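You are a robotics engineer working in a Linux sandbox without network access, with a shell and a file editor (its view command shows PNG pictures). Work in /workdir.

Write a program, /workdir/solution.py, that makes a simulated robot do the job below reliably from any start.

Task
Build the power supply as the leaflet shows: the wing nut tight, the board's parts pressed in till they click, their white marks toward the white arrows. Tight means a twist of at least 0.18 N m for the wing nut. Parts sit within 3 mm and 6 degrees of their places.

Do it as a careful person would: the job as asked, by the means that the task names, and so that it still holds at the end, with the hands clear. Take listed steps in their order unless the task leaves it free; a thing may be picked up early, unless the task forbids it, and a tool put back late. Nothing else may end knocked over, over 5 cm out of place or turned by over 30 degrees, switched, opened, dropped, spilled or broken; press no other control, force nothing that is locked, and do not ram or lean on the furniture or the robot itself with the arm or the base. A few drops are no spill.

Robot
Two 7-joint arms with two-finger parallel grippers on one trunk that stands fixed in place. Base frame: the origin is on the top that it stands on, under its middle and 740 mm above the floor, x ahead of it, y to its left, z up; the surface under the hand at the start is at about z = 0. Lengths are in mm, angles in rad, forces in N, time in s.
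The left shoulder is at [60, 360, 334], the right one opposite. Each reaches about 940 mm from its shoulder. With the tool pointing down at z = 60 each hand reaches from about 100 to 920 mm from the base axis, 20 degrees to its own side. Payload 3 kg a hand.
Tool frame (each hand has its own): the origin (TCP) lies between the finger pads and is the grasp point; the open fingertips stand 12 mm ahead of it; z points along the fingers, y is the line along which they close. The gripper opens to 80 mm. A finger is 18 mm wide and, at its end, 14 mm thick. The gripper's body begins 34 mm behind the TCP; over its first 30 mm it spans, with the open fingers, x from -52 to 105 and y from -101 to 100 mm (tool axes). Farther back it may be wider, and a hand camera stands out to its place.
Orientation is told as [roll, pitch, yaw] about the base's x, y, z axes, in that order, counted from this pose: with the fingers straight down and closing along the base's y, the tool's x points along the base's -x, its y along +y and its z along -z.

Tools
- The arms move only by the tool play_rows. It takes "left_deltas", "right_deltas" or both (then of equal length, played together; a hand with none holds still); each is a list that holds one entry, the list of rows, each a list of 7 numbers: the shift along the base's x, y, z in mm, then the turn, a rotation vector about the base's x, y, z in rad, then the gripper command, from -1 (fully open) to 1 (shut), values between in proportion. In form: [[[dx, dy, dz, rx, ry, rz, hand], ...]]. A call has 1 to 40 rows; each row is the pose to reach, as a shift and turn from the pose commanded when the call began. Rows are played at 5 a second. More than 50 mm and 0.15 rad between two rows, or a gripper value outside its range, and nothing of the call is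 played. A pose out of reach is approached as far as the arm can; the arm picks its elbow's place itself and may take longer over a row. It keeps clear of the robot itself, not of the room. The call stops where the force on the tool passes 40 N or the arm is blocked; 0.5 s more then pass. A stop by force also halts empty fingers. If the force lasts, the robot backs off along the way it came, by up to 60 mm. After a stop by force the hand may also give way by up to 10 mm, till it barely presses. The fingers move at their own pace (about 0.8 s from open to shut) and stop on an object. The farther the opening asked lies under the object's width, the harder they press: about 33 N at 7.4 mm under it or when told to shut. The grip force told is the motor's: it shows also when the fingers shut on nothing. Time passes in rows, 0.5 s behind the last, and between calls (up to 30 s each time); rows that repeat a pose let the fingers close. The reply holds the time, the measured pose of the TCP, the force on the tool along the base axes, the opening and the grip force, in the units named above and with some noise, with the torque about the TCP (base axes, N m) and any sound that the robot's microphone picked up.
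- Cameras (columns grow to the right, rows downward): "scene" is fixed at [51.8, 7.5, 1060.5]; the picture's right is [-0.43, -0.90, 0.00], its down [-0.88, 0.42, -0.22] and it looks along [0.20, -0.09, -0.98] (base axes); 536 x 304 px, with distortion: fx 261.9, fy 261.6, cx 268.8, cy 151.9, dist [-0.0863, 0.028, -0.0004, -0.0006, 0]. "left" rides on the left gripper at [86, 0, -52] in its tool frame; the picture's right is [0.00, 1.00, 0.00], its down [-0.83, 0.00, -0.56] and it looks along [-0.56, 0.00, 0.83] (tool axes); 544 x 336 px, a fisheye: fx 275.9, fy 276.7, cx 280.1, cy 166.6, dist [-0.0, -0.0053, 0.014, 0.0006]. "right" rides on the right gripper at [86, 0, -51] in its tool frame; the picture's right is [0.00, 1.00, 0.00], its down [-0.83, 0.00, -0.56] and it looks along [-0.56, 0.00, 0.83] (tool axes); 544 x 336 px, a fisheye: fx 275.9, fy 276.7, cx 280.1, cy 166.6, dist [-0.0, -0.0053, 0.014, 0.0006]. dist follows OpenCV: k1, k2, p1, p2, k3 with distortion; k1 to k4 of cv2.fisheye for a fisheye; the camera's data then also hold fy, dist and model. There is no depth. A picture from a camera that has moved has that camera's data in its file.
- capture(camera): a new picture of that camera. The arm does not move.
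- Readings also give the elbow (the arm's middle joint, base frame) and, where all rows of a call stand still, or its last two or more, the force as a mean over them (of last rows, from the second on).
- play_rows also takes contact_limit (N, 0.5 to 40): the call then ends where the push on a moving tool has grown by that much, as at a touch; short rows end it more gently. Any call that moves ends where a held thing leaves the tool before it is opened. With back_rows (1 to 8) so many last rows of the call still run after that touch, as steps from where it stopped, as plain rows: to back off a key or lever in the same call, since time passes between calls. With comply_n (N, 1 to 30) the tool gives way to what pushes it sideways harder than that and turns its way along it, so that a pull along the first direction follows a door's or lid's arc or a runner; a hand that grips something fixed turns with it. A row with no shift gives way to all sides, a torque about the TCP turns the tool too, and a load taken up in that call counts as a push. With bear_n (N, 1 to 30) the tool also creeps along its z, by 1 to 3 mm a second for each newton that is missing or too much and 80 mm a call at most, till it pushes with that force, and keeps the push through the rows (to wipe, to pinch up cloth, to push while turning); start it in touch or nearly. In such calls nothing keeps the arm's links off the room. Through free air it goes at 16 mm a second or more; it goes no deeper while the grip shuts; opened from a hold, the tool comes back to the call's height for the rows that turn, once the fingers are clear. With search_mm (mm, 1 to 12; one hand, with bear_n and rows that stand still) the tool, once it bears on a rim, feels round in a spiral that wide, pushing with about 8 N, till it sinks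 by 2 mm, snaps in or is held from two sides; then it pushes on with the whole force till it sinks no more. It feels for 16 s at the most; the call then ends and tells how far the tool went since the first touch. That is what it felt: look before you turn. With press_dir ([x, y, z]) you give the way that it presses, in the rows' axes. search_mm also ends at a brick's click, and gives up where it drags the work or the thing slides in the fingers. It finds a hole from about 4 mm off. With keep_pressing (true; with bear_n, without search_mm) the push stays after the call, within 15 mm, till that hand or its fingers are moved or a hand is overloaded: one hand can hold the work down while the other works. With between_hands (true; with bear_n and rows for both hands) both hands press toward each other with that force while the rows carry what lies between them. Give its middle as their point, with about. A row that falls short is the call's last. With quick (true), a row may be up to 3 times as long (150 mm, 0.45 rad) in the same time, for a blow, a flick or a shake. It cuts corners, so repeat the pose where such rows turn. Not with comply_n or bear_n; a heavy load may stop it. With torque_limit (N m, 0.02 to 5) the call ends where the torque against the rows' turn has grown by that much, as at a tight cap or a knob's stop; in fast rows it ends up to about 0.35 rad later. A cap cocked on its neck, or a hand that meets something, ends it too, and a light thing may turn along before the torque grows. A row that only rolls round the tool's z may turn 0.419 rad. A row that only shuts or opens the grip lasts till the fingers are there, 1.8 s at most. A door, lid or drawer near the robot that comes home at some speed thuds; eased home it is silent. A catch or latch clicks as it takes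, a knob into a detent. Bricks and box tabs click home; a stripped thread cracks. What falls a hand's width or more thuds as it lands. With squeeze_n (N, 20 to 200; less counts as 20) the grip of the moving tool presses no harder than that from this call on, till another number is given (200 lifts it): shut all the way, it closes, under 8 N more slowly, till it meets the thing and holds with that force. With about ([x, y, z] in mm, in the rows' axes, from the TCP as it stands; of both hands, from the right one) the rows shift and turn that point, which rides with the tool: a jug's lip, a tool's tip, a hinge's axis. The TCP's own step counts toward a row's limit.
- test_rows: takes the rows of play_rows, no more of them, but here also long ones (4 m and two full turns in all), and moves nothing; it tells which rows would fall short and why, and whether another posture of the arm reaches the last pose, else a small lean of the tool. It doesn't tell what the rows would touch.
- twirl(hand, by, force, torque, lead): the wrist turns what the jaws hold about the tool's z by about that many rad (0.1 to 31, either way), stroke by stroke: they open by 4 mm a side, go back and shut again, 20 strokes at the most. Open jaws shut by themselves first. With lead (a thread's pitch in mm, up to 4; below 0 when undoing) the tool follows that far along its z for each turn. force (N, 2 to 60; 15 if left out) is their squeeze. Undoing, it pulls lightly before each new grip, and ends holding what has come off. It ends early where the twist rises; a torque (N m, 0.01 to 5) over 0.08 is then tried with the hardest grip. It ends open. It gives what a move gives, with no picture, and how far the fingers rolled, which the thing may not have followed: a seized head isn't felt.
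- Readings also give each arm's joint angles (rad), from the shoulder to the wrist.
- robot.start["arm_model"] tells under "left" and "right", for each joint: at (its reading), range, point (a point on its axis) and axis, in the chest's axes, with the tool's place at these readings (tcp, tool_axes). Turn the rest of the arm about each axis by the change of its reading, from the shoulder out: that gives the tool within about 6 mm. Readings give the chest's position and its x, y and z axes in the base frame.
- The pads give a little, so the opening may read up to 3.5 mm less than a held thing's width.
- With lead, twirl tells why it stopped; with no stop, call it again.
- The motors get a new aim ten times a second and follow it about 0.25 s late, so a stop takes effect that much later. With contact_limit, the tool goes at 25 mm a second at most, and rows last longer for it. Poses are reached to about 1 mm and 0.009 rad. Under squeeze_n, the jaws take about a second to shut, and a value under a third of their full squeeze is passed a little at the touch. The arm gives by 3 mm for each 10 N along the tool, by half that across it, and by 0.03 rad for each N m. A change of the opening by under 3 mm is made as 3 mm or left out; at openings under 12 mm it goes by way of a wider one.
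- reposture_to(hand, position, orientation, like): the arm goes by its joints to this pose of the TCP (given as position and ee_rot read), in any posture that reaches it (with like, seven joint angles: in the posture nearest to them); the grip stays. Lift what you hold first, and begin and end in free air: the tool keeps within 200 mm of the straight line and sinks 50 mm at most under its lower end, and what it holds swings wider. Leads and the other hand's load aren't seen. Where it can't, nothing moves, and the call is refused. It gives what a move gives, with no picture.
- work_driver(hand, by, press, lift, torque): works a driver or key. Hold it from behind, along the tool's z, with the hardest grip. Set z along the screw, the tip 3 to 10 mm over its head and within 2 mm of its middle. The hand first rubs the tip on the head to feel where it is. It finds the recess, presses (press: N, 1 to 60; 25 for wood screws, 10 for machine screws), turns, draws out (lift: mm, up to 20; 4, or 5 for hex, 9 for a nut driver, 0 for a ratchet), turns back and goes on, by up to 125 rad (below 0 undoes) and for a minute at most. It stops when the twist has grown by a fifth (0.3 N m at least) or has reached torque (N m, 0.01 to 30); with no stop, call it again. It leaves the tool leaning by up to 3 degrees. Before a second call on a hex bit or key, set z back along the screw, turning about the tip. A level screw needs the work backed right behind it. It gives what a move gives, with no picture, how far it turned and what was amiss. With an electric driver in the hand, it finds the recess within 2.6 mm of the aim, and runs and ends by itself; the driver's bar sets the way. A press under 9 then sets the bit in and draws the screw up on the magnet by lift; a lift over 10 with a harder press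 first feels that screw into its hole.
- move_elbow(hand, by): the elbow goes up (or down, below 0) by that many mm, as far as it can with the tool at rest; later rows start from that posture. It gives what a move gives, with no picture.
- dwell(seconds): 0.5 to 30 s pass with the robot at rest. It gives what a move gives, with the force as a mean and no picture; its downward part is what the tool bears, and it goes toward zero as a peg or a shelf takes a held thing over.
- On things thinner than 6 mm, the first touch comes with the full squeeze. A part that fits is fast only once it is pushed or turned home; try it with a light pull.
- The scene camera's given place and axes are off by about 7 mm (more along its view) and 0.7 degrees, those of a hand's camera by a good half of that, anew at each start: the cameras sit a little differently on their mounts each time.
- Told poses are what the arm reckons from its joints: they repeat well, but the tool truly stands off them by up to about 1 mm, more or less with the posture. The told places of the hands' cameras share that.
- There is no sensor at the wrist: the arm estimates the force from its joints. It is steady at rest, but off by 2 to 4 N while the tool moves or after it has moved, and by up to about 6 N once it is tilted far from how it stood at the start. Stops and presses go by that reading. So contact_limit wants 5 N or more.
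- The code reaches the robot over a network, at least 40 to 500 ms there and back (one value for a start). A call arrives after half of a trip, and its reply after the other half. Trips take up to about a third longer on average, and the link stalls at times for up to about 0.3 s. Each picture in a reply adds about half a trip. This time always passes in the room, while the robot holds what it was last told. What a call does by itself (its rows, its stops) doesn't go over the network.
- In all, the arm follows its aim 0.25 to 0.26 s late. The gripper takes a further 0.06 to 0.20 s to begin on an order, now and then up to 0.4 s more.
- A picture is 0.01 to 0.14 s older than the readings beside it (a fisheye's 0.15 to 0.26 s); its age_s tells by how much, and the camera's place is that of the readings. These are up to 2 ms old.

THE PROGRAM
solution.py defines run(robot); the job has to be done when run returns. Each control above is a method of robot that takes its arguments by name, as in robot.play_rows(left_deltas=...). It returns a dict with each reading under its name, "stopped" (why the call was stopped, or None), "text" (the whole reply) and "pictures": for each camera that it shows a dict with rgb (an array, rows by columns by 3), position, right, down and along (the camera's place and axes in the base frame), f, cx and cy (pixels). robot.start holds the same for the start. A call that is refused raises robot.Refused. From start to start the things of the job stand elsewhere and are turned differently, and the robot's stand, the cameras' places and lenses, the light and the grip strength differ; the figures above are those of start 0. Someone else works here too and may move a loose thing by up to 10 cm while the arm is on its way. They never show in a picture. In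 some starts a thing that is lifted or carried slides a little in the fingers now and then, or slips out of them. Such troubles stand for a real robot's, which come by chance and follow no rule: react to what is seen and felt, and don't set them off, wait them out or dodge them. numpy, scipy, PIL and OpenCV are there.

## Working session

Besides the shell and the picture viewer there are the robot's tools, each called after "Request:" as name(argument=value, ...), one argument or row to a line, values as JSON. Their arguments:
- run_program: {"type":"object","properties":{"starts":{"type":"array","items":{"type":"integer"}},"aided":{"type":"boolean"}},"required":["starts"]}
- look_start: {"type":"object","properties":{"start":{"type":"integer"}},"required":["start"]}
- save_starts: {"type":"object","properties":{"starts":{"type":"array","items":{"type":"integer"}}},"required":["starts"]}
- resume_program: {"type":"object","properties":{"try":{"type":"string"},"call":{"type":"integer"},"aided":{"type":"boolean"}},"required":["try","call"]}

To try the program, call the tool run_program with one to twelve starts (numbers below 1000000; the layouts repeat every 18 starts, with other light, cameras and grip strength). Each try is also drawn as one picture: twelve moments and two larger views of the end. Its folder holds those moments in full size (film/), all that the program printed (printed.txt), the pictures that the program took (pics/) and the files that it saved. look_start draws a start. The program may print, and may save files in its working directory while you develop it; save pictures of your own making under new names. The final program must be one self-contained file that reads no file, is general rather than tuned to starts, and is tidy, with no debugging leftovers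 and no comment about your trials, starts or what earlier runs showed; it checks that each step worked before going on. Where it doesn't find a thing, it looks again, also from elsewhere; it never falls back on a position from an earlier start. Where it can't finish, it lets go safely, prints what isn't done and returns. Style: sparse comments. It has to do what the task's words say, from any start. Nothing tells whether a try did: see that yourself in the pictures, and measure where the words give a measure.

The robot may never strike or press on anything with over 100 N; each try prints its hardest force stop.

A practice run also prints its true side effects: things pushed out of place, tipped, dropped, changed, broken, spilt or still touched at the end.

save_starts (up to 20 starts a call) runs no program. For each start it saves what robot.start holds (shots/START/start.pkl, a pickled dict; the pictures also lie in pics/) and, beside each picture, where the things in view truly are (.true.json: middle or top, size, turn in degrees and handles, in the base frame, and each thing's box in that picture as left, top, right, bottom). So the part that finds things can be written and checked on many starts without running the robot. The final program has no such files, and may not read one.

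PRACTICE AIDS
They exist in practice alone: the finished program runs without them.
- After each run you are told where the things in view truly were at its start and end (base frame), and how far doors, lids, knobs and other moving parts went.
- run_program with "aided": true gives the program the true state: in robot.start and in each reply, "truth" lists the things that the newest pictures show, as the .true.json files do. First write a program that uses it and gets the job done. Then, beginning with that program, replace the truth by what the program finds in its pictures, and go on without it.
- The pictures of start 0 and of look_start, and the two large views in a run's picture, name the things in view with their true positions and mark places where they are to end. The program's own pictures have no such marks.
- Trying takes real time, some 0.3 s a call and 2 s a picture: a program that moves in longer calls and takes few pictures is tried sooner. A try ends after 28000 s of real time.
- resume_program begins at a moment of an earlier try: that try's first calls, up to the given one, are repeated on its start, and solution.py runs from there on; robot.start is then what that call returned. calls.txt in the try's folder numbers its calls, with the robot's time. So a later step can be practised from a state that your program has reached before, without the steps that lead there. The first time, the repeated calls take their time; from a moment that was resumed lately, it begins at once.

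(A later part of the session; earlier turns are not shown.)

```bash
cd /workdir && cat src/75_handling.py src/80_fitting.py; cat exp.py; cat mk.sh
```

```text
# ---------------------------------------------------------------- picking up and handing over

class Handling(Looking):
    """Gets parts into the grasps in which they can be fitted."""

    def fetch(self, part):
        """Picks a part up: ready to be fitted if that can be done, else for a handover, else anyhow."""
        nearest = self.inspect(part)
        start = level_yaw(part.place)
        finals = self.finals(part, start, part.kind.alike)
        lifts = grasps(part.kind, part.place, range(-170, 181, 10), 52, start)
        for plan in (self.plan_fitting, self.plan_standing if part.name == "nut" else self.plan_handover,
                     self.plan_moving, self.plan_turning):
            for arm in (nearest, self.other(nearest)):
                choice = plan(arm, part, lifts, finals)
                if choice:
                    debug("plan", plan.__name__, arm.hand, choice[0].way, choice[0].tool[:3, 3], choice[0].cost, choice[1])
                    return self.pick(arm, part, *choice)
        raise Trouble("no hand gets at it")

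    def plan_fitting(self, arm, part, lifts, finals):
        def fitting_cost(grasp):
            way = self.fitting_way(arm, Load(part, inverse(grasp.tool), grasp.width, part.kind.alike))
            return way[0] if way else np.inf

        return self.choose(arm, part, [final for final in finals if lean(part.place @ final.tool @ DOWN) < 35],
                           lambda grasp: 0, fitting_cost)

    def plan_handover(self, arm, part, lifts, finals):
        def square(lift):
            return [final for final in finals if (final.way[1] - lift.way[1]) % 90 == 0]

        def handover_cost(lift):
            way = self.handover_way(arm, Load(part, inverse(lift.tool), lift.width, part.kind.alike), square(lift))
            return way[0] if way else np.inf

        return self.choose(arm, part, [lift for lift in lifts if abs(lift.tool[2, 1]) < 0.5],
                           lambda lift: min([cost for cost, _ in takeovers(lift, square(lift))], default=np.inf), handover_cost)

    def plan_standing(self, arm, part, lifts, finals):
        def tipping_cost(lift):
            left = set_on_side(part.kind, lift, -UP)[1]
            return (left / 12) ** 2 if left <= MOST_TIP else np.inf

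        return self.choose(arm, part, [lift for lift in lifts if lift.tool[2, 2] < -0.3], tipping_cost)

    def plan_moving(self, arm, part, lifts, finals):
        return self.choose(arm, part, lifts, lambda lift: 0)

    def plan_turning(self, arm, part, lifts, finals):
        return self.choose(arm, part, skewed(part, lifts), lambda lift: 0)

    def choose(self, arm, part, candidates, rough_cost, full_cost=lambda grasp: 0):
        """The best grasp that the arm gets into, with its opening and postures. The costs are those of what follows."""
        def postures(grasp):
            tool = part.place @ grasp.tool
            return (self.postures(arm, [tool @ shift(z=-75), tool])
                    or [(cost + 3, joints) for cost, joints in self.postures(arm, [tool @ shift(z=-40), tool])])

        options, reaching = {}, {}
        for grasp in candidates:
            bound = min([option[0] + 1.5 for option in options.values()] + [options.get(grasp.way, [MOST_COST])[0]])
            gaps = [gap(tool, part.place @ grasp.tool) for hand, tool in part.missed if hand == arm.hand]
            cost = grasp.cost + 3 * sum(distance < 15 and angle < 25 for distance, angle in gaps)
            if cost + reaching.get(grasp.way, 0) < bound:
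                cost += rough_cost(grasp)
            way_in = cost + reaching.get(grasp.way, 0) < bound and self.approach(part, grasp)
            if way_in:
                if grasp.way not in reaching:
                    reaching[grasp.way] = min([cost for cost, _ in postures(grasp)], default=np.inf)
                cost += way_in[0] + reaching[grasp.way]
                if cost < bound:
                    options[grasp.way] = (cost, grasp, way_in[1])
        choices = []
        for cost, grasp, opening in sorted(options.values(), key=lambda option: option[0])[:8]:
            ways = postures(grasp)
            following = full_cost(grasp) if ways else np.inf
            debug("choice", arm.hand, grasp.way, cost, following)
            if following < np.inf:
                choices.append((cost + following, grasp, opening, ways))
                if len(choices) == 3 or following < 3:
                    break
        return min(choices, key=lambda choice: choice[0])[1:] if choices else None

    def fitting_way(self, arm, load):
        """The cost, the home and the postures above it for a part that is held so; None if there is no way."""
        part, grasp, ways = load.part, inverse(load.held), []
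        if part.name == "nut" and load.width != part.kind.pinches[0].width:
            return None
        homes = [(self.room_at_home(part, home @ grasp, load.width)[0], home) for home in self.homes(part, load.held, load.alike)]
        homes = [(crowding(room) + 0.2 * (1 + (home @ grasp)[0, 0]), home) for room, home in homes if room > 0.3]
        for cost, home in sorted(homes, key=lambda option: option[0]):
            stations = [shift(z=part.kind.travel + 50) @ home @ grasp, home @ grasp]
            stations += [home @ turn("z", -yaw) @ grasp for yaw in (100, 200) if part.name == "nut"]
            postures = self.postures(arm, stations)
            if postures:
                ways.append((cost + postures[0][0], home, postures))
                if len(ways) == 3 or postures[0][0] < 1:
                    break
        return min(ways, key=lambda way: way[0], default=None)

    def handover_way(self, giver, load, finals):
        """The cost, the taker's grasp, and the giver's pose and postures for a handover; None if there is no way."""
        ways = []
        for cost, final in takeovers(load.grasp(), finals)[:6]:
            fitting = self.fitting_way(self.other(giver), Load(load.part, inverse(final.tool), final.width, load.alike))
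            meeting = fitting and self.meeting(giver, load.grasp(), final)
            if meeting:
                ways.append((cost + fitting[0] + meeting[0], final, *meeting[1:]))
                if len(ways) == 2 or fitting[0] + meeting[0] < 3:
                    break
        return min(ways, key=lambda way: way[0], default=None)

    def meeting(self, giver, lift, final):
        """Where the hands can meet: cost, the giver's pose and its postures; None if nowhere."""
        taker, (to_giver, to_taker) = self.other(giver), (-lift.tool[:3, 2], -final.tool[:3, 2])
        between = unit(to_giver - to_taker)
        upward = to_giver + to_taker + 0.2 * lift.tool[:3, 0] * (to_giver @ to_taker < -0.9)
        upward = unit(upward - between * (upward @ between))
        level = pose(axes=np.array([np.cross(between, upward) * giver.side, between * giver.side, upward]))
        found = []
        for x, z, roll, yaw in MEETINGS:
            place = shift(x, 0, z) @ turn("z", yaw) @ turn("y", roll) @ level
            giving = self.postures(giver, [place @ lift.tool @ shift(z=-back) for back in (0, 100)])
            taking = giving and self.postures(taker, [place @ final.tool @ shift(z=-back) for back in (115, 0)], giving[0][1])
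            if taking:
                found.append((giving[0][0] + taking[0][0], place @ lift.tool, giving))
                if found[-1][0] < 2.2 or len(found) == 4:
                    break
        return min(found, key=lambda option: option[0], default=None)

    def close_in(self, arm, part, place, grasp, backs, spread, hiding):
        """Moves the open hand onto a part in stages, looking at each, and shuts it. Gives what it then holds."""
        views, kind, tool = [], part.kind, place @ grasp.tool
        background = "mat" if place[2, 3] < 30 else "other"
        for back in backs + (None,):
            views.append(self.look(arm))
            views[-1].hiding = hiding
            fitted, share = refine(views[-2:], kind.shape, place, spread, (7, 4, 2), background)
            debug("close_in", back, share, evidence(views[-1:], kind, fitted), degs(inverse(place) @ fitted), truly(part, fitted))
            tool, place = fitted @ inverse(place) @ tool, read_marks(views, kind, fitted, MARK_MARGIN)
            gap(place, fitted)[1] > 0.01 and debug("marks", degs(inverse(fitted) @ place)[3:])
            if share < 0.35 or evidence(views[-1:], kind, place) < -1:
                raise Trouble("it has gone")
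            if back:
                self.move(arm, tool @ shift(z=-back), 20)
            elif back == 0 and not self.glide(arm, tool, 5, contact_limit=9):
                debug("stopped", said(self), (inverse(arm.tool) @ tool)[:3, 3])
                if gap(arm.tool, tool)[0] > 2.5:
                    raise Trouble("the fingers did not get round it")
                self.glide(arm, arm.tool @ shift(z=-0.8))
        opening, squared = arm.asked, grasp.squared or grasp
        self.jaws(arm, 0)
        astray = untwist(inverse(arm.tool) @ tool)
        debug("grip", arm.opening, grasp.width, degs(twist(astray)), self.reply[arm.hand + "_grip_force"])
        if not max(squared.width - 4.5, 0.4) < arm.opening < squared.width + 2:
            self.jaws(arm, opening)
            raise Trouble("the jaws did not close on it as they should")
        return twist(astray * CENTRED) @ inverse(squared.tool) @ grasp.tool @ inverse(tool) @ place

    def pick(self, arm, part, grasp, opening, postures):
        TAG[0] = "pick " + part.name
        part.missed.append((arm.hand, part.place @ grasp.tool))
        self.jaws(arm, opening)
        if not self.reach(arm, [arm.tool_at(postures[0][1])], postures):
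            raise Trouble("the hand does not get above it")
        held = self.close_in(arm, part, part.place, grasp, (28, 0), (1.5, 1.5, 0.4, 0.01, 0.01, 0.03), self.in_the_way(part))
        arm.load, part.place = Load(part, held, (grasp.squared or grasp).width, part.kind.alike), None
        self.move(arm, shift(z=14) @ arm.aim, 7)
        self.glide(arm, shift(z=25) @ arm.aim @ shift(z=-45))
        part.missed.pop()
        self.check_load(arm)

    def hand_over(self, giver):
        """Passes the part to the other hand, in a grasp in which it can be fitted. False if there is no way."""
        taker, load = self.other(giver), giver.load
        TAG[0] = "handover " + load.part.name
        closing, pointing = inverse(load.held)[:3, 1:3].T
        start = round(heading(closing if abs(closing[2]) < 0.5 else pointing))
        way = self.handover_way(giver, load, self.finals(load.part, start, load.alike))
        if not way:
            return False
        _, final, giving, postures = way
        debug("handover", way[0], final.way, final.tool[:3, 3], final.cost, giving[:3, 3])
        self.jaws(taker, final.width + HANDOVER_PLAY)
        if not self.reach(giver, [giving], postures):
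            return False
        self.check_load(giver)
        place = giver.tool @ load.held
        if hands_apart(load.grasp(), [final])[0] < 1.2:
            raise Trouble("it has slid in the jaws")
        if not self.reach(taker, [place @ final.tool @ shift(z=-back) for back in (115, 0)]):
            raise Trouble("the hands cannot meet")
        self.move(taker, place @ final.tool @ shift(z=-65))
        load.doubtful, load.misfits = True, load.misfits + 1
        held = self.close_in(taker, load.part, place, final, (25, 0), (1.2, 1.2, 1.2, 0.015, 0.015, 0.015),
                             hand_shapes(giver.opening, giver.tool, PAD_SEEN))
        debug("forces", giver.force, taker.force)
        giver.load, taker.load = None, Load(load.part, held, final.width, load.alike)
        self.jaws(giver, load.width + HANDOVER_PLAY)
        self.glide(giver, giver.aim @ shift(z=-30), 10)
        self.glide(giver, giver.aim @ shift(z=-70))
        self.park(giver)
        self.check_load(taker)
        return True

    def lay_down(self, arm):
        """Lays the part on a clear spot of the mat, on the side that points away from the hand; the nut upright."""
        load, part, grasp = arm.load, arm.load.part, arm.load.grasp()
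        TAG[0] = "lay " + part.name
        pointing = grasp.tool[:3, 2]
        sides = np.vstack([np.eye(3), -np.eye(3)] + [unit(pointing * (1, 1, 0))] * (not part.kind.pinches[0].yaws))
        side = sides[np.argmax(sides @ pointing)]
        if part.name == "nut" and pointing[2] < -0.3 and set_on_side(part.kind, grasp, -UP)[1] <= MOST_TIP + 6:
            side = -UP
        resting, opening = set_on_side(part.kind, grasp, side)[0], load.width + 10
        debug("lay", side, set_on_side(part.kind, grasp, side)[1])
        socket = self.board @ shift(*SOCKETS[part.socket], part.kind.seated + 5) @ DOWN
        fitter = arm if self.postures(arm, [socket @ shift(z=-part.kind.travel - 50), socket]) else self.other(arm)
        for spot in self.clear_spots(part, arm, fitter)[:60:2]:
            tools = [shift(*spot) @ turn("z", yaw) @ resting for yaw in range(0, 360, 45)]
            ways = [(self.postures(arm, [shift(z=80) @ tool, tool]), tool) for tool in tools
                    if hand_room(tool, opening, self.things(part) + FIXTURES) > 9]
            postures, tool = min(ways, key=lambda way: way[0][0][0] if way[0] else np.inf, default=([], None))
            if postures and self.reach(arm, [shift(z=80) @ tool], postures):
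                self.glide(arm, shift(z=22) @ tool)
                self.glide(arm, shift(z=0.3) @ tool, 3, contact_limit=7)
                place = arm.tool @ load.held
                rest = Rotation.align_vectors([-UP], [place[:3, :3] @ side])[0].as_matrix() @ place[:3, :3]
                arm.load, part.place = None, set_down(part.kind.shape, place[:2, 3], pose(axes=rest))
                self.jaws(arm, opening)
                self.glide(arm, arm.aim @ shift(z=-75))
                return
        raise Trouble("there is no clear spot to lay it on")


MOST_COST, MOST_TIP = 16, 27
CENTRED = (1, 0, 1, 0, 1, 0)    # the jaws centre and square what they close on
MEETINGS = [(x, z, roll, yaw) for yaw in (0, 30, -30) for x, z in ((330, 170), (390, 260), (260, 230)) for roll in (0, -35, 35)]


# ---------------------------------------------------------------- fitting

class Assembly(Handling):
    """Puts the parts in their places."""

    def install(self, part):
        reason, troubled = "it took too many steps", False
        for _ in range(MOST_STEPS):
            try:
                if troubled:
                    self.stand_back()
                troubled = False
                self.advance(part)
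            except Trouble as trouble:
                debug("TROUBLE", part.name, trouble)
                reason, troubled = trouble, True
            if part.fitted is not None:
                return
        raise Failure(reason)

    def advance(self, part):
        """Takes the next step that brings the part nearer to its place."""
        arm = next((arm for arm in self.arms if arm.load), None)
        if arm is None:
            return self.search(part) if part.place is None else self.fetch(part)
        if arm.load.doubtful:
            return self.examine(arm)
        if arm.load.misfits < 2 or part.name == "card":
            way = self.fitting_way(arm, arm.load)
            if way:
                return self.fit(arm, *way[1:])
            if part.name != "nut" and self.hand_over(arm):
                return None
        return self.lay_down(arm)

    def stand_back(self):
        """Draws the hands back from whatever they are near, an empty one first."""
        for arm in sorted(self.arms, key=lambda arm: arm.load is not None):
            if self.clearance(arm, arm.joints)[0] < 12:
                self.glide(arm, arm.aim @ shift(z=-70), 15)
            if not arm.load:
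                self.park(arm)

    def fit(self, arm, home, postures):
        load, part, kind = arm.load, arm.load.part, arm.load.part.kind
        TAG[0] = "fit " + part.name
        in_board = inverse(self.board) @ home

        def goal(height):
            return self.board @ shift(z=height) @ in_board @ inverse(load.held)

        if not self.reach(arm, [goal(kind.travel + 50)], postures):
            load.misfits += 1
            raise Trouble("the hand does not get above its socket")
        try:
            for height in (5, 3):
                self.sight(arm, self.check_load(arm))
                self.move(arm, goal(kind.travel + height))
        except Lost:
            self.stand_back()
            self.search(part)
            raise
        self.clicked = False
        seated = {"nut": self.screw, "seat": self.thread, "toroid": self.thread, "disc": self.thread}.get(part.name, self.press)
        if not seated(arm, goal):
            self.glide(arm, goal(kind.travel + 30), 10)
            raise Trouble("it did not go home")
        arm.load, part.fitted = None, in_board
        self.jaws(arm, self.room_at_home(part, goal(0), load.width)[1])
        self.glide(arm, shift(z=20) @ arm.aim, 10)
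        self.glide(arm, shift(z=50) @ arm.aim)
        self.verify(arm, part)

    def height(self, arm):
        """How far the held part is above its place."""
        return (inverse(self.board) @ arm.tool @ arm.load.held)[2, 3] - arm.load.part.kind.seated

    def lower(self, arm, goal, depth):
        """Lowers the part to that height, feeling for the way in if it lands on a rim."""
        travel = arm.load.part.kind.travel
        for _ in range(3):
            self.glide(arm, goal(depth), 2, contact_limit=8)
            debug("touch", self.height(arm), (inverse(goal(0)) @ arm.tool)[:2, 3], arm.force, said(self))
            if self.height(arm) < max(travel - 2.5, 0) and arm.load.part.socket != "stud" or self.height(arm) < depth + 4:
                break
            before = self.height(arm)
            self.play(arm, [arm.aim] * 4, bear_n=12 if arm.load.part.socket == "stud" else 20, search_mm=3, press_dir=[0, 0, -1])
            debug("search", self.height(arm), (inverse(goal(0)) @ arm.tool)[:2, 3], arm.force, said(self))
            self.relieve(arm)
            if self.height(arm) > before - 1.5 or self.clicked or self.height(arm) < depth + 4:
                break
            self.board = shift(*(arm.tool - goal(0))[:2, 3]) @ self.board

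    def relieve(self, arm):
        """Takes back the push that stays in the arm's give after a press."""
        for _ in range(2):
            if arm.force[2] > 7:
                self.play(arm, [shift(z=0.3 * arm.force[2] - 0.5) @ arm.aim] * 3)
                debug("relieve", arm.force)
            arm.aim = arm.tool

    def thread(self, arm, goal):
        self.lower(arm, goal, -1.5)
        return self.height(arm) < 3.5 or self.misfit(arm)

    def press(self, arm, goal):
        load = arm.load
        self.lower(arm, goal, -2)
        for _ in range(2):
            if self.height(arm) < load.part.kind.travel - 1.5 or self.clicked:
                self.play(arm, [arm.aim] * 10, bear_n=30, press_dir=[0, 0, -1])
                debug("press", self.height(arm), (inverse(goal(0)) @ arm.tool)[:2, 3], arm.force, arm.opening, said(self))
                self.relieve(arm)
            if self.clicked:
                return True
        depth = self.height(arm)
        if not self.glide(arm, shift(z=8) @ arm.aim, 1, contact_limit=10) and depth < 2.5:
            debug("fast", self.height(arm), arm.force)
            self.glide(arm, goal(depth), 1, contact_limit=10)
            return True
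        if depth < 2.5 and any(turned[2, 2] < 0 for turned in load.alike):
            self.glide(arm, goal(load.part.kind.travel + 30), 5)
            if inverse(load.held)[2, 2] < 0:
                load.held = load.held @ INVERTED
            load.alike = HALF_TURNS
            raise Trouble("it is the wrong end up")
        return self.misfit(arm)

    def misfit(self, arm):
        arm.load.doubtful, arm.load.misfits = True, arm.load.misfits + 1
        return False

    def screw(self, arm, goal):
        """Sets the nut on the stud and turns it by half turns, gripping it anew for each, until it is tight."""
        load = arm.load
        self.lower(arm, goal, 3)
        if not 3.5 < self.height(arm) < 8.3:
            return self.misfit(arm)
        start, height = arm.aim, self.height(arm)
        hub = pose(carry(self.board, (*SOCKETS["stud"], load.part.kind.seated + 6.5)),
                   (turn("z", heading(start[:, 0]) - 180) @ DOWN)[:3, :3])
        for stroke in range(MOST_STROKES):
            if self.tighten(arm, start):
                return True
            height = max(height - PITCH / 2, 0)
            start = shift(z=height) @ hub
            self.jaws(arm, 46)
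            self.play(arm, [start @ turn("z", angle) for angle in (*np.linspace(180, 0, 9), 0)])
            self.jaws(arm, 0)
            debug("stroke", stroke, height, arm.opening)
            if arm.opening < load.width - 5:
                break
        held, arm.load = arm.opening > load.width - 5, None
        self.jaws(arm, 46)
        self.glide(arm, shift(z=60) @ arm.aim)
        raise Failure("it does not get tight") if held else Lost("it has fallen off the stud")

    def tighten(self, arm, start):
        """Turns the nut by half a turn or until it is tight. The twist reads unsteadily, so a stop is checked."""
        def at(angle):
            return shift(z=-PITCH * angle / 360) @ start @ turn("z", angle)

        angle = 0
        while angle < 175:
            if not self.play(arm, [at(each) for each in (*np.arange(angle + 9, 180, 9), 180)], torque_limit=0.45):
                return False
            angle, twists = (heading((inverse(start) @ arm.tool)[:, 0]) + 90) % 360 - 90, []
            for _ in range(3):
                angle += 3
                self.play(arm, [at(angle)] * 3)
                twists.append(arm.moment[2])
            debug("twist", angle, twists, arm.opening, said(self))
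            if np.mean(twists) > 0.42:
                return True
        return False

    def verify(self, arm, part):
        view, kind, place = self.look(arm), part.kind, self.board @ part.fitted
        self.sight(arm, view)
        view.hiding, place = self.in_the_way(part), self.board @ part.fitted
        found, share = refine([view], kind.shape, place, (1, 1, 2, 0.02, 0.02, 0.03), (6, 4, 2), "other")
        found = read_marks([view], kind, found, MARK_MARGIN)
        debug("fitted", share, evidence([view], kind, found), degs(inverse(place) @ found), truly(part, place))


MOST_STEPS, MOST_STROKES, PITCH = 24, 34, 0.8
import traceback
def run(robot):
    t0=time.time(); c=Assembly(robot)
    try:
        c.survey(); debug('surveyed',time.time()-t0,c.reply['time'],[p.name for p in c.parts if p.place is None])
        for part in c.parts:
            debug('==',part.name,round(time.time()-t0),c.reply['time'])
            try: c.install(part)
            except Failure as e:
                print('FAILED',part.name,e); debug('FAILED',part.name,e)
                c.stand_back()
                for a in c.arms:
                    if a.load: c.lay_down(a)
    except Exception: print(traceback.format_exc())
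    finally:
        save_log(); pickle.dump(state(c),open('state.pkl','wb'))
    print('end',time.time()-t0,c.reply['time'])
def state(c):
    return dict(board=c.board,leaflet=c.leaflet,holder=c.holder,wall=c.wall,parts=[(p.place,p.fitted) for p in c.parts],arms=[(a.mount,a.balance,a.aim,a.asked,a.load and (c.parts.index(a.load.part),a.load.held,a.load.width)) for a in c.arms])
#!/bin/sh
cd /workdir; cat src/[0-8]*.py "$@" > solution.py; python -c "import solution"
```

```bash
cd /workdir && cat src/30_view.py src/36_locate.py
```

```text
# ---------------------------------------------------------------- pictures and fitting

class View:
    """A hand camera's picture. `tool` is the hand's pose, `mount` the camera's pose on the hand."""

    def __init__(self, picture, hand, tool, mount, opening, balance=1.0):
        self.rgb = (picture["rgb"] * balance).astype(np.float32)
        self.glaring = picture["rgb"] > 248
        self.focal = np.array([picture["f"], picture["fy"]])
        self.centre = np.array([picture["cx"], picture["cy"]])
        self.bend = np.r_[np.asarray(picture["dist"])[::-1], 1.0]
        self.hand, self.tool, self.mount, self.opening = hand, tool, mount, opening
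        self.hiding, self.behind = [], []

    @property
    def camera(self):
        return self.tool @ self.mount

    def coarse(self, values):
        """A picture of what `values` gives for every other pixel."""
        height, width = self.rgb.shape[:2]
        found = values(grid(np.arange(1, width, 2.0), np.arange(1, height, 2.0)))
        return found.reshape(height // 2, -1).astype(np.uint8).repeat(2, 0).repeat(2, 1)

    def free_pixels(self, obstacles):
        """True inside the picture's rim, where none of the obstacles shows."""
        free = self.coarse(lambda pixels: self.inside(pixels) & np.isinf(cast(obstacles, self.rays(pixels))[0]))
        return cv2.erode(free, np.ones((5, 5)))

    @cached_property
    def odds(self):
        """The paints' odds against what is known to lie behind, blank at the rim and where the own hand shows."""
        odds = paint_odds(self)
        if self.behind:
            things = [(shape, inverse(self.camera) @ place) for shape, place in self.behind]
            known = self.coarse(lambda pixels: cast(things, self.rays(pixels))[1])
            odds = odds - np.max([np.maximum(odds[paint], 0) * cv2.dilate(np.uint8(known == paint), np.ones((3, 3)))
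                                  for paint in np.unique(known)], 0)
        return odds * self.free_pixels(self.obstacles()[:3])

    def project(self, points):
        across = np.hypot(points[..., 0], points[..., 1]) + 1e-9
        angle = np.minimum(np.arctan2(across, points[..., 2]), 1.5)
        scale = angle * np.polyval(self.bend, angle ** 2) / across
        return points[..., :2] * scale[..., None] * self.focal + self.centre

    def rays(self, pixels):
        flat = (pixels - self.centre) / self.focal
        bent = angle = np.linalg.norm(flat, axis=-1) + 1e-9
        for _ in range(6):
            angle = bent / np.polyval(self.bend, angle ** 2)
        return np.concatenate([flat * (np.sin(angle) / bent)[..., None], np.cos(angle)[..., None]], -1)

    def pixels(self, points):
        return self.project(carry(inverse(self.camera), points))

    def inside(self, pixels, border=3):
        size = np.array(self.rgb.shape[1::-1])
        within = np.all((pixels > border) & (pixels < size - 1 - border), -1)
        return within & (np.linalg.norm(pixels - self.centre, axis=-1) < 1.05 * self.focal[0])

    def obstacles(self):
        """The own hand and other known things in the way, in the camera's frame."""
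        own = hand_shapes(self.opening, inverse(self.mount), PAD_SEEN)[:2] + [(PALM_SEEN, inverse(self.mount))]
        return own + [(shape, inverse(self.camera) @ place) for shape, place in self.hiding]


def sample(image, pixels):
    flat = pixels.reshape(len(pixels), -1, 2).astype(np.float32)
    values = cv2.remap(image, flat[..., 0], flat[..., 1], cv2.INTER_CUBIC, borderMode=cv2.BORDER_REPLICATE)
    return values.reshape(pixels.shape[:-1] + image.shape[2:])


class Edges:
    """The edge pieces of a shape that a view should show, with the contrast found across each."""

    STEP = 0.5

    def __init__(self, view, shape, place, reach, background):
        ends = carry(place, shape.ends)
        middle = ends.mean(1)
        facing = np.einsum("nfk,nk->nf", shape.faces @ place[:3, :3].T, unit(middle)) < 0
        pixels = view.project(ends)
        along = pixels[:, 1] - pixels[:, 0]
        length = np.linalg.norm(along, axis=1)
        shown = np.where(shape.smooth, facing[:, 0] != facing[:, 1], facing.any(1))
        index = np.flatnonzero(shown & (length > 1) & view.inside(view.project(middle), reach + 2))
        spot, across = view.project(middle[index]), unit(along[index]) @ [[0, 1], [-1, 0]]
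        probes = view.rays(spot + np.array([0, -0.9, 0.9])[:, None, None] * across).reshape(-1, 3)
        found = cast([(shape, place)] + view.obstacles(), probes, background)
        depth, paint, normal, owner = (a.reshape((3, len(index)) + a.shape[1:]) for a in found)
        distance = np.linalg.norm(middle[index], axis=1)
        hidden = (depth[0] < distance - 0.7) | ((owner > 0) & (depth < distance)).any(0)
        same = paint[1] == paint[2]
        crease = np.sum(normal[1] * normal[2], 1) < 0.85
        keep = ~hidden & (~same | crease) & (owner[1:] == 0).any(0)
        self.view, self.index = view, index[keep]
        self.points = shape.ends[self.index].mean(1)
        self.spot, self.across, self.outline = spot[keep], across[keep], ~same[keep]
        self.weight = np.minimum(length[self.index] / 6, 1) * np.where(self.outline, 1, 0.5)
        self.offsets = np.arange(-reach, reach + 0.1, self.STEP)
        self.contrast = np.zeros((0, len(self.offsets)))
        if len(self.index):
            self.measure(along[self.index], paint[1, keep], paint[2, keep])

    def measure(self, along, before, after):
        steps = np.r_[self.offsets[0] - np.array([2, 1]) * self.STEP, self.offsets,
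                      self.offsets[-1] + np.array([1, 2]) * self.STEP]
        grid = (self.spot[:, None, None] + self.across[:, None, None] * steps[:, None, None]
                + along[:, None, None] * np.linspace(-0.4, 0.4, 5)[:, None])
        profile = sample(self.view.rgb, grid).mean(2)
        slope = (profile[:, 4:] - profile[:, :-4] + profile[:, 3:-1] - profile[:, 1:-3]) / (6 * self.STEP)
        expected = COLOURS[after] - COLOURS[before]
        signed = (np.linalg.norm(expected, axis=1) > 85) & ~SHADE_UNKNOWN[before] & ~SHADE_UNKNOWN[after]
        size = np.linalg.norm(slope, axis=2)
        matching = np.maximum(np.einsum("nsk,nk->ns", slope, unit(expected)), 0.25 * size)
        self.contrast = np.where(signed[:, None], matching, size)
        self.clear = self.contrast / (self.contrast + 2.5 + 0.05 * profile[:, 2:-2].mean(2))

    def expected(self, place):
        return np.sum((self.view.project(carry(place, self.points)) - self.spot) * self.across, 1)

    def strength(self, offsets):
        """How clearly the edges show, for rows of offsets."""
        cells = np.clip((offsets - self.offsets[0]) / self.STEP + 0.5, 0, len(self.offsets) - 1).astype(int)
        return self.clear[np.arange(len(self.index)), cells] ** 2 @ self.weight

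    def nearest(self, expected, width):
        """Offset and trust of the best peak of contrast near each expected offset."""
        left, middle, right = self.contrast[:, :-2], self.contrast[:, 1:-1], self.contrast[:, 2:]
        peaks = self.offsets[1:-1] + self.STEP * np.clip(
            0.5 * (right - left) / np.maximum(2 * middle - left - right, 1e-6), -1, 1)
        merit = self.clear[:, 1:-1] ** 2 * ((middle >= left) & (middle > right))
        merit = merit * np.exp(-0.5 * ((peaks - expected[:, None]) / width) ** 2)
        rows, best = np.arange(len(peaks)), merit.argmax(1)
        return peaks[rows, best], merit[rows, best]


def fit_edges(views, shape, locate, spread, reaches=(6, 3, 2), background="mat"):
    """Finds the numbers for which locate(numbers, view), the shape's pose in each camera, suits the pictures.

    The numbers start at zero and are expected within `spread`. Also gives the share of edges that were found.
    """
    spread = np.asarray(spread, float)
    numbers, share = np.zeros(len(spread)), 0.0
    for reach in reaches:
        sets = [Edges(view, shape, locate(numbers, view), reach + 1, background) for view in views]
        sets = [edges for edges in sets if len(edges.index)]
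        if not sets:
            return numbers, 0.0

        def offsets(values):
            return [edges.expected(locate(values, edges.view)) for edges in sets]

        origin, base = numbers / spread, np.concatenate(offsets(numbers))
        slopes = np.array([np.concatenate(offsets(numbers + step * 1e-3)) - base
                           for step in np.diag(spread)]).T * 1e3
        cuts = np.cumsum([len(edges.index) for edges in sets])[:-1]
        weight = np.concatenate([edges.weight for edges in sets])

        def merits(trials):
            moved = np.split(base + (trials - origin) @ slopes.T, cuts, 1)
            return sum(edges.strength(at) for edges, at in zip(sets, moved)) - PRIOR * np.sum(trials ** 2, 1)

        def converge(scaled, first_width):
            for width in np.geomspace(first_width, max(0.25 * reach, 0.6), 6):
                now = base + slopes @ (scaled - origin)
                found, trust = np.hstack([edges.nearest(at, width) for edges, at in zip(sets, np.split(now, cuts))])
                weighted = slopes.T * (trust * weight / (0.7 * width) ** 2)
                scaled = scaled + np.linalg.solve(weighted @ slopes + np.eye(len(spread)), weighted @ (found - now) - scaled)
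            return scaled, trust

        fits = [converge(origin, 0.7 * reach)]
        if reach == reaches[0]:
            trials = origin + SCATTER[:, :len(spread)]
            for scale in (0.5, 0.25):
                trials = np.resize(trials[np.argsort(-merits(trials))[:12]], trials.shape) + scale * SCATTER[:, :len(spread)]
            fits.append(converge(trials[merits(trials).argmax()], 1.2))
        scaled, trust = max(fits, key=lambda fit: merits(fit[0][None]))
        numbers = scaled * spread
        outline = weight * np.concatenate([edges.outline for edges in sets])
        share = np.sum(np.minimum(trust / 0.3, 1) * outline) / (np.sum(outline) + 3)
    return numbers, share


PRIOR, SCATTER = 0.4, np.random.default_rng(0).normal(size=(500, 10))


def set_down(shape, spot, spin):
    """The pose of a shape that rests on the bench at that spot, turned by `spin`."""
    return shift(spot[0], spot[1], -carry(spin, shape.corners)[:, 2].min()) @ spin


def underside(shape, place):
    return carry(place, shape.corners)[:, 2].min()


def refine(views, shape, place, spread, reaches=(5, 3, 2), background="mat", axes=np.eye(4)):
    """Fits the shape's edges, moving it along and turning it about the given axes.

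    Blur makes things look a little larger or smaller, so their size is fitted too. The views of the first one's hand
    are trusted; those of the other hand may be a little offset."""
    pivot = pose(place[:3, 3], axes[:3, :3])
    within = inverse(pivot) @ place
    mixed = any(view.hand != views[0].hand for view in views)

    def seen(numbers, view):
        offset = shift(*numbers[7:]) if view.hand != views[0].hand else np.eye(4)
        result = inverse(view.camera) @ offset @ pivot @ twist(numbers) @ within
        return shift(*result[:3, 3] * numbers[6]) @ result

    spread = (*spread, 0.8 / np.linalg.norm(np.ptp(shape.corners, axis=0))) + (0.7,) * 3 * mixed
    numbers, share = fit_edges(views, shape, seen, spread, reaches, background)
    return pivot @ twist(numbers) @ within, share


def best_places(views, kind, places, shifts, count, samples):
    """The most likely poses by colour, no two of them with the same outline: (score, pose)."""
    scores = sum(colour_scores(view, kind.shape, places, shifts, samples) for view in views) / len(views)
    found, same = [], np.array([*kind.alike, *kind.guises])[:, :3, :3]
    for k in np.argsort(-scores.max(1)):
        place = shift(*shifts[scores[k].argmax()]) @ places[k]
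        if all(np.sum(place[:3, :3] @ same * other[:3, :3], (1, 2)).max() < 2.8 for _, other in found):
            found.append((scores[k].max(), place))
        if len(found) == count:
            break
    return found


def best_guise(views, shape, place, guises, margin=0):
    """The pose, turned in itself so that the marks fit. The first guise is favoured by the margin."""
    places = [place @ guise for guise in guises]
    misfits = sum(pattern_misfits(view, shape, places) for view in views)
    misfits[0] -= margin
    return places[misfits.argmin()]


def read_marks(views, kind, place, margin=0):
    if len(kind.guises) > 1:
        place = best_guise(views, kind.shape, place, kind.guises, margin)
    if kind.spins is FINE:
        fitted = refine(views, kind.shape, place, (0.4, 0.4, 0.5, 0.005, 0.005, 0.15), (4, 3, 2), "other", place)[0]
        place = place @ turn("z", heading((inverse(place) @ fitted)[:, 0]))
    return place


def evidence(views, kind, place):
    """The colour score of a part for each mm^2 of its outline: about 2 where it is, below 0 on the bare mat."""
    scores = [colour_scores(view, kind.shape, [place], samples=1500)[0, 0] for view in views]
    return np.mean(scores) / np.prod(np.sort(np.ptp(kind.shape.corners, axis=0)) ** (0.5, 0.5, 1))


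ANY_TURN = [pose(axes=axes) for axes in Rotation.random(700, random_state=0).as_matrix()]


def settle(views, kind, place, flat, background):
    """Fits a part that lies flat, or leans anyhow."""
    axis = place[:3, 1 if kind is KINDS["fuse"] else 2]
    rolls = abs(axis[2]) < 0.5 and not kind.pinches[0].yaws
    spread = (2, 2, 0.5, 0.15 if rolls else 0.005, 0.005, 0.15) if flat else (2, 2, 2, 0.2, 0.2, 0.2)
    for reaches in ((7, 5, 3), (4, 3, 2)):
        place = read_marks(views, kind, place)
        place = set_down(kind.shape, place[:2, 3], pose(axes=place[:3, :3])) if flat else place
        place, share = refine(views, kind.shape, place, spread, reaches, background, turn("z", heading(axis)))
    return place, share


def locate(views, kind, spot, reach, raised=False):
    """The pose of a part that lies or leans near the spot, and the share of its edges found. It may be `raised` off the mat."""
    steps = np.linspace(-reach, reach, 11 + int(reach / 3))
    shifts, found = grid(steps, steps, np.arange(0, 56, 3.7) if raised else [0]), []
    for poses, count, flat, merit in ((resting_poses(kind, spot, kind.rests[:1]), 2, not raised, 1.0),
                                      (resting_poses(kind, spot, kind.rests[1:]), 2, not raised, 0.9),
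                                      ([set_down(kind.shape, spot, spin) for spin in ANY_TURN], 5, False, 0.85)):
        for _, place in best_places(views, kind, poses, shifts, count, 250) if poses else []:
            place, share = settle(views, kind, place, flat, "other" if raised else "mat")
            found.append(((merit if flat else 0.85) * share * max(evidence(views, kind, place) + 1, 0.01) ** 0.5, share, place))
        if max(found, key=lambda fit: fit[0])[1] > 0.8 and not raised:
            break
    debug("locate", [(round(m, 2), round(s, 2), round(lean(p))) for m, s, p in found])
    _, share, place = max(found, key=lambda fit: fit[0])
    return place, share


def displacement(first, second):
    """How far a part has slid and swung, in mm at about its rim."""
    return np.linalg.norm(first[:3, 3] - second[:3, 3]) + np.degrees(np.arccos(min(first[:3, 2] @ second[:3, 2], 1))) / 3


def relocate_held(views, kind, place):
    """The pose of a part that may have slid or swung between the first view's pads, and the share of its edges found."""
    own = views[0]
    sight, closing = unit(place[:3, 3] - own.camera[:3, 3]), own.tool[:3, 1]
    shifts = np.outer(np.arange(-20, 20.1, 1.0), unit(np.cross(sight, closing)))
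    places = [shift(*place[:3, 3] + sight * depth) @ twist(np.r_[0, 0, 0, closing * swing]) @ pose(axes=place[:3, :3])
              for depth in np.arange(-16, 16.1, 4 / len(views)) for swing in np.radians(np.arange(-72, 73, 8))]
    scores = sum(colour_scores(view, kind.shape, places, shifts, 700)
                 / np.array([np.sum((each[:3, 3] - view.camera[:3, 3]) ** 2) for each in places])[:, None]
                 * np.sum((place[:3, 3] - view.camera[:3, 3]) ** 2) for view in views)
    starts = [shift(*shifts[scores[k].argmax()]) @ places[k] for k in np.argsort(-scores.max(1))[:6]]
    fits = [refine(views, kind.shape, start, (3, 0.3, 3, 0.01, 0.12, 0.005), (6, 4, 3, 2), "other", own.tool)
            for start in starts + [place]]
    return max(fits, key=lambda fit: fit[1] - 0.004 * displacement(fit[0], place))
```

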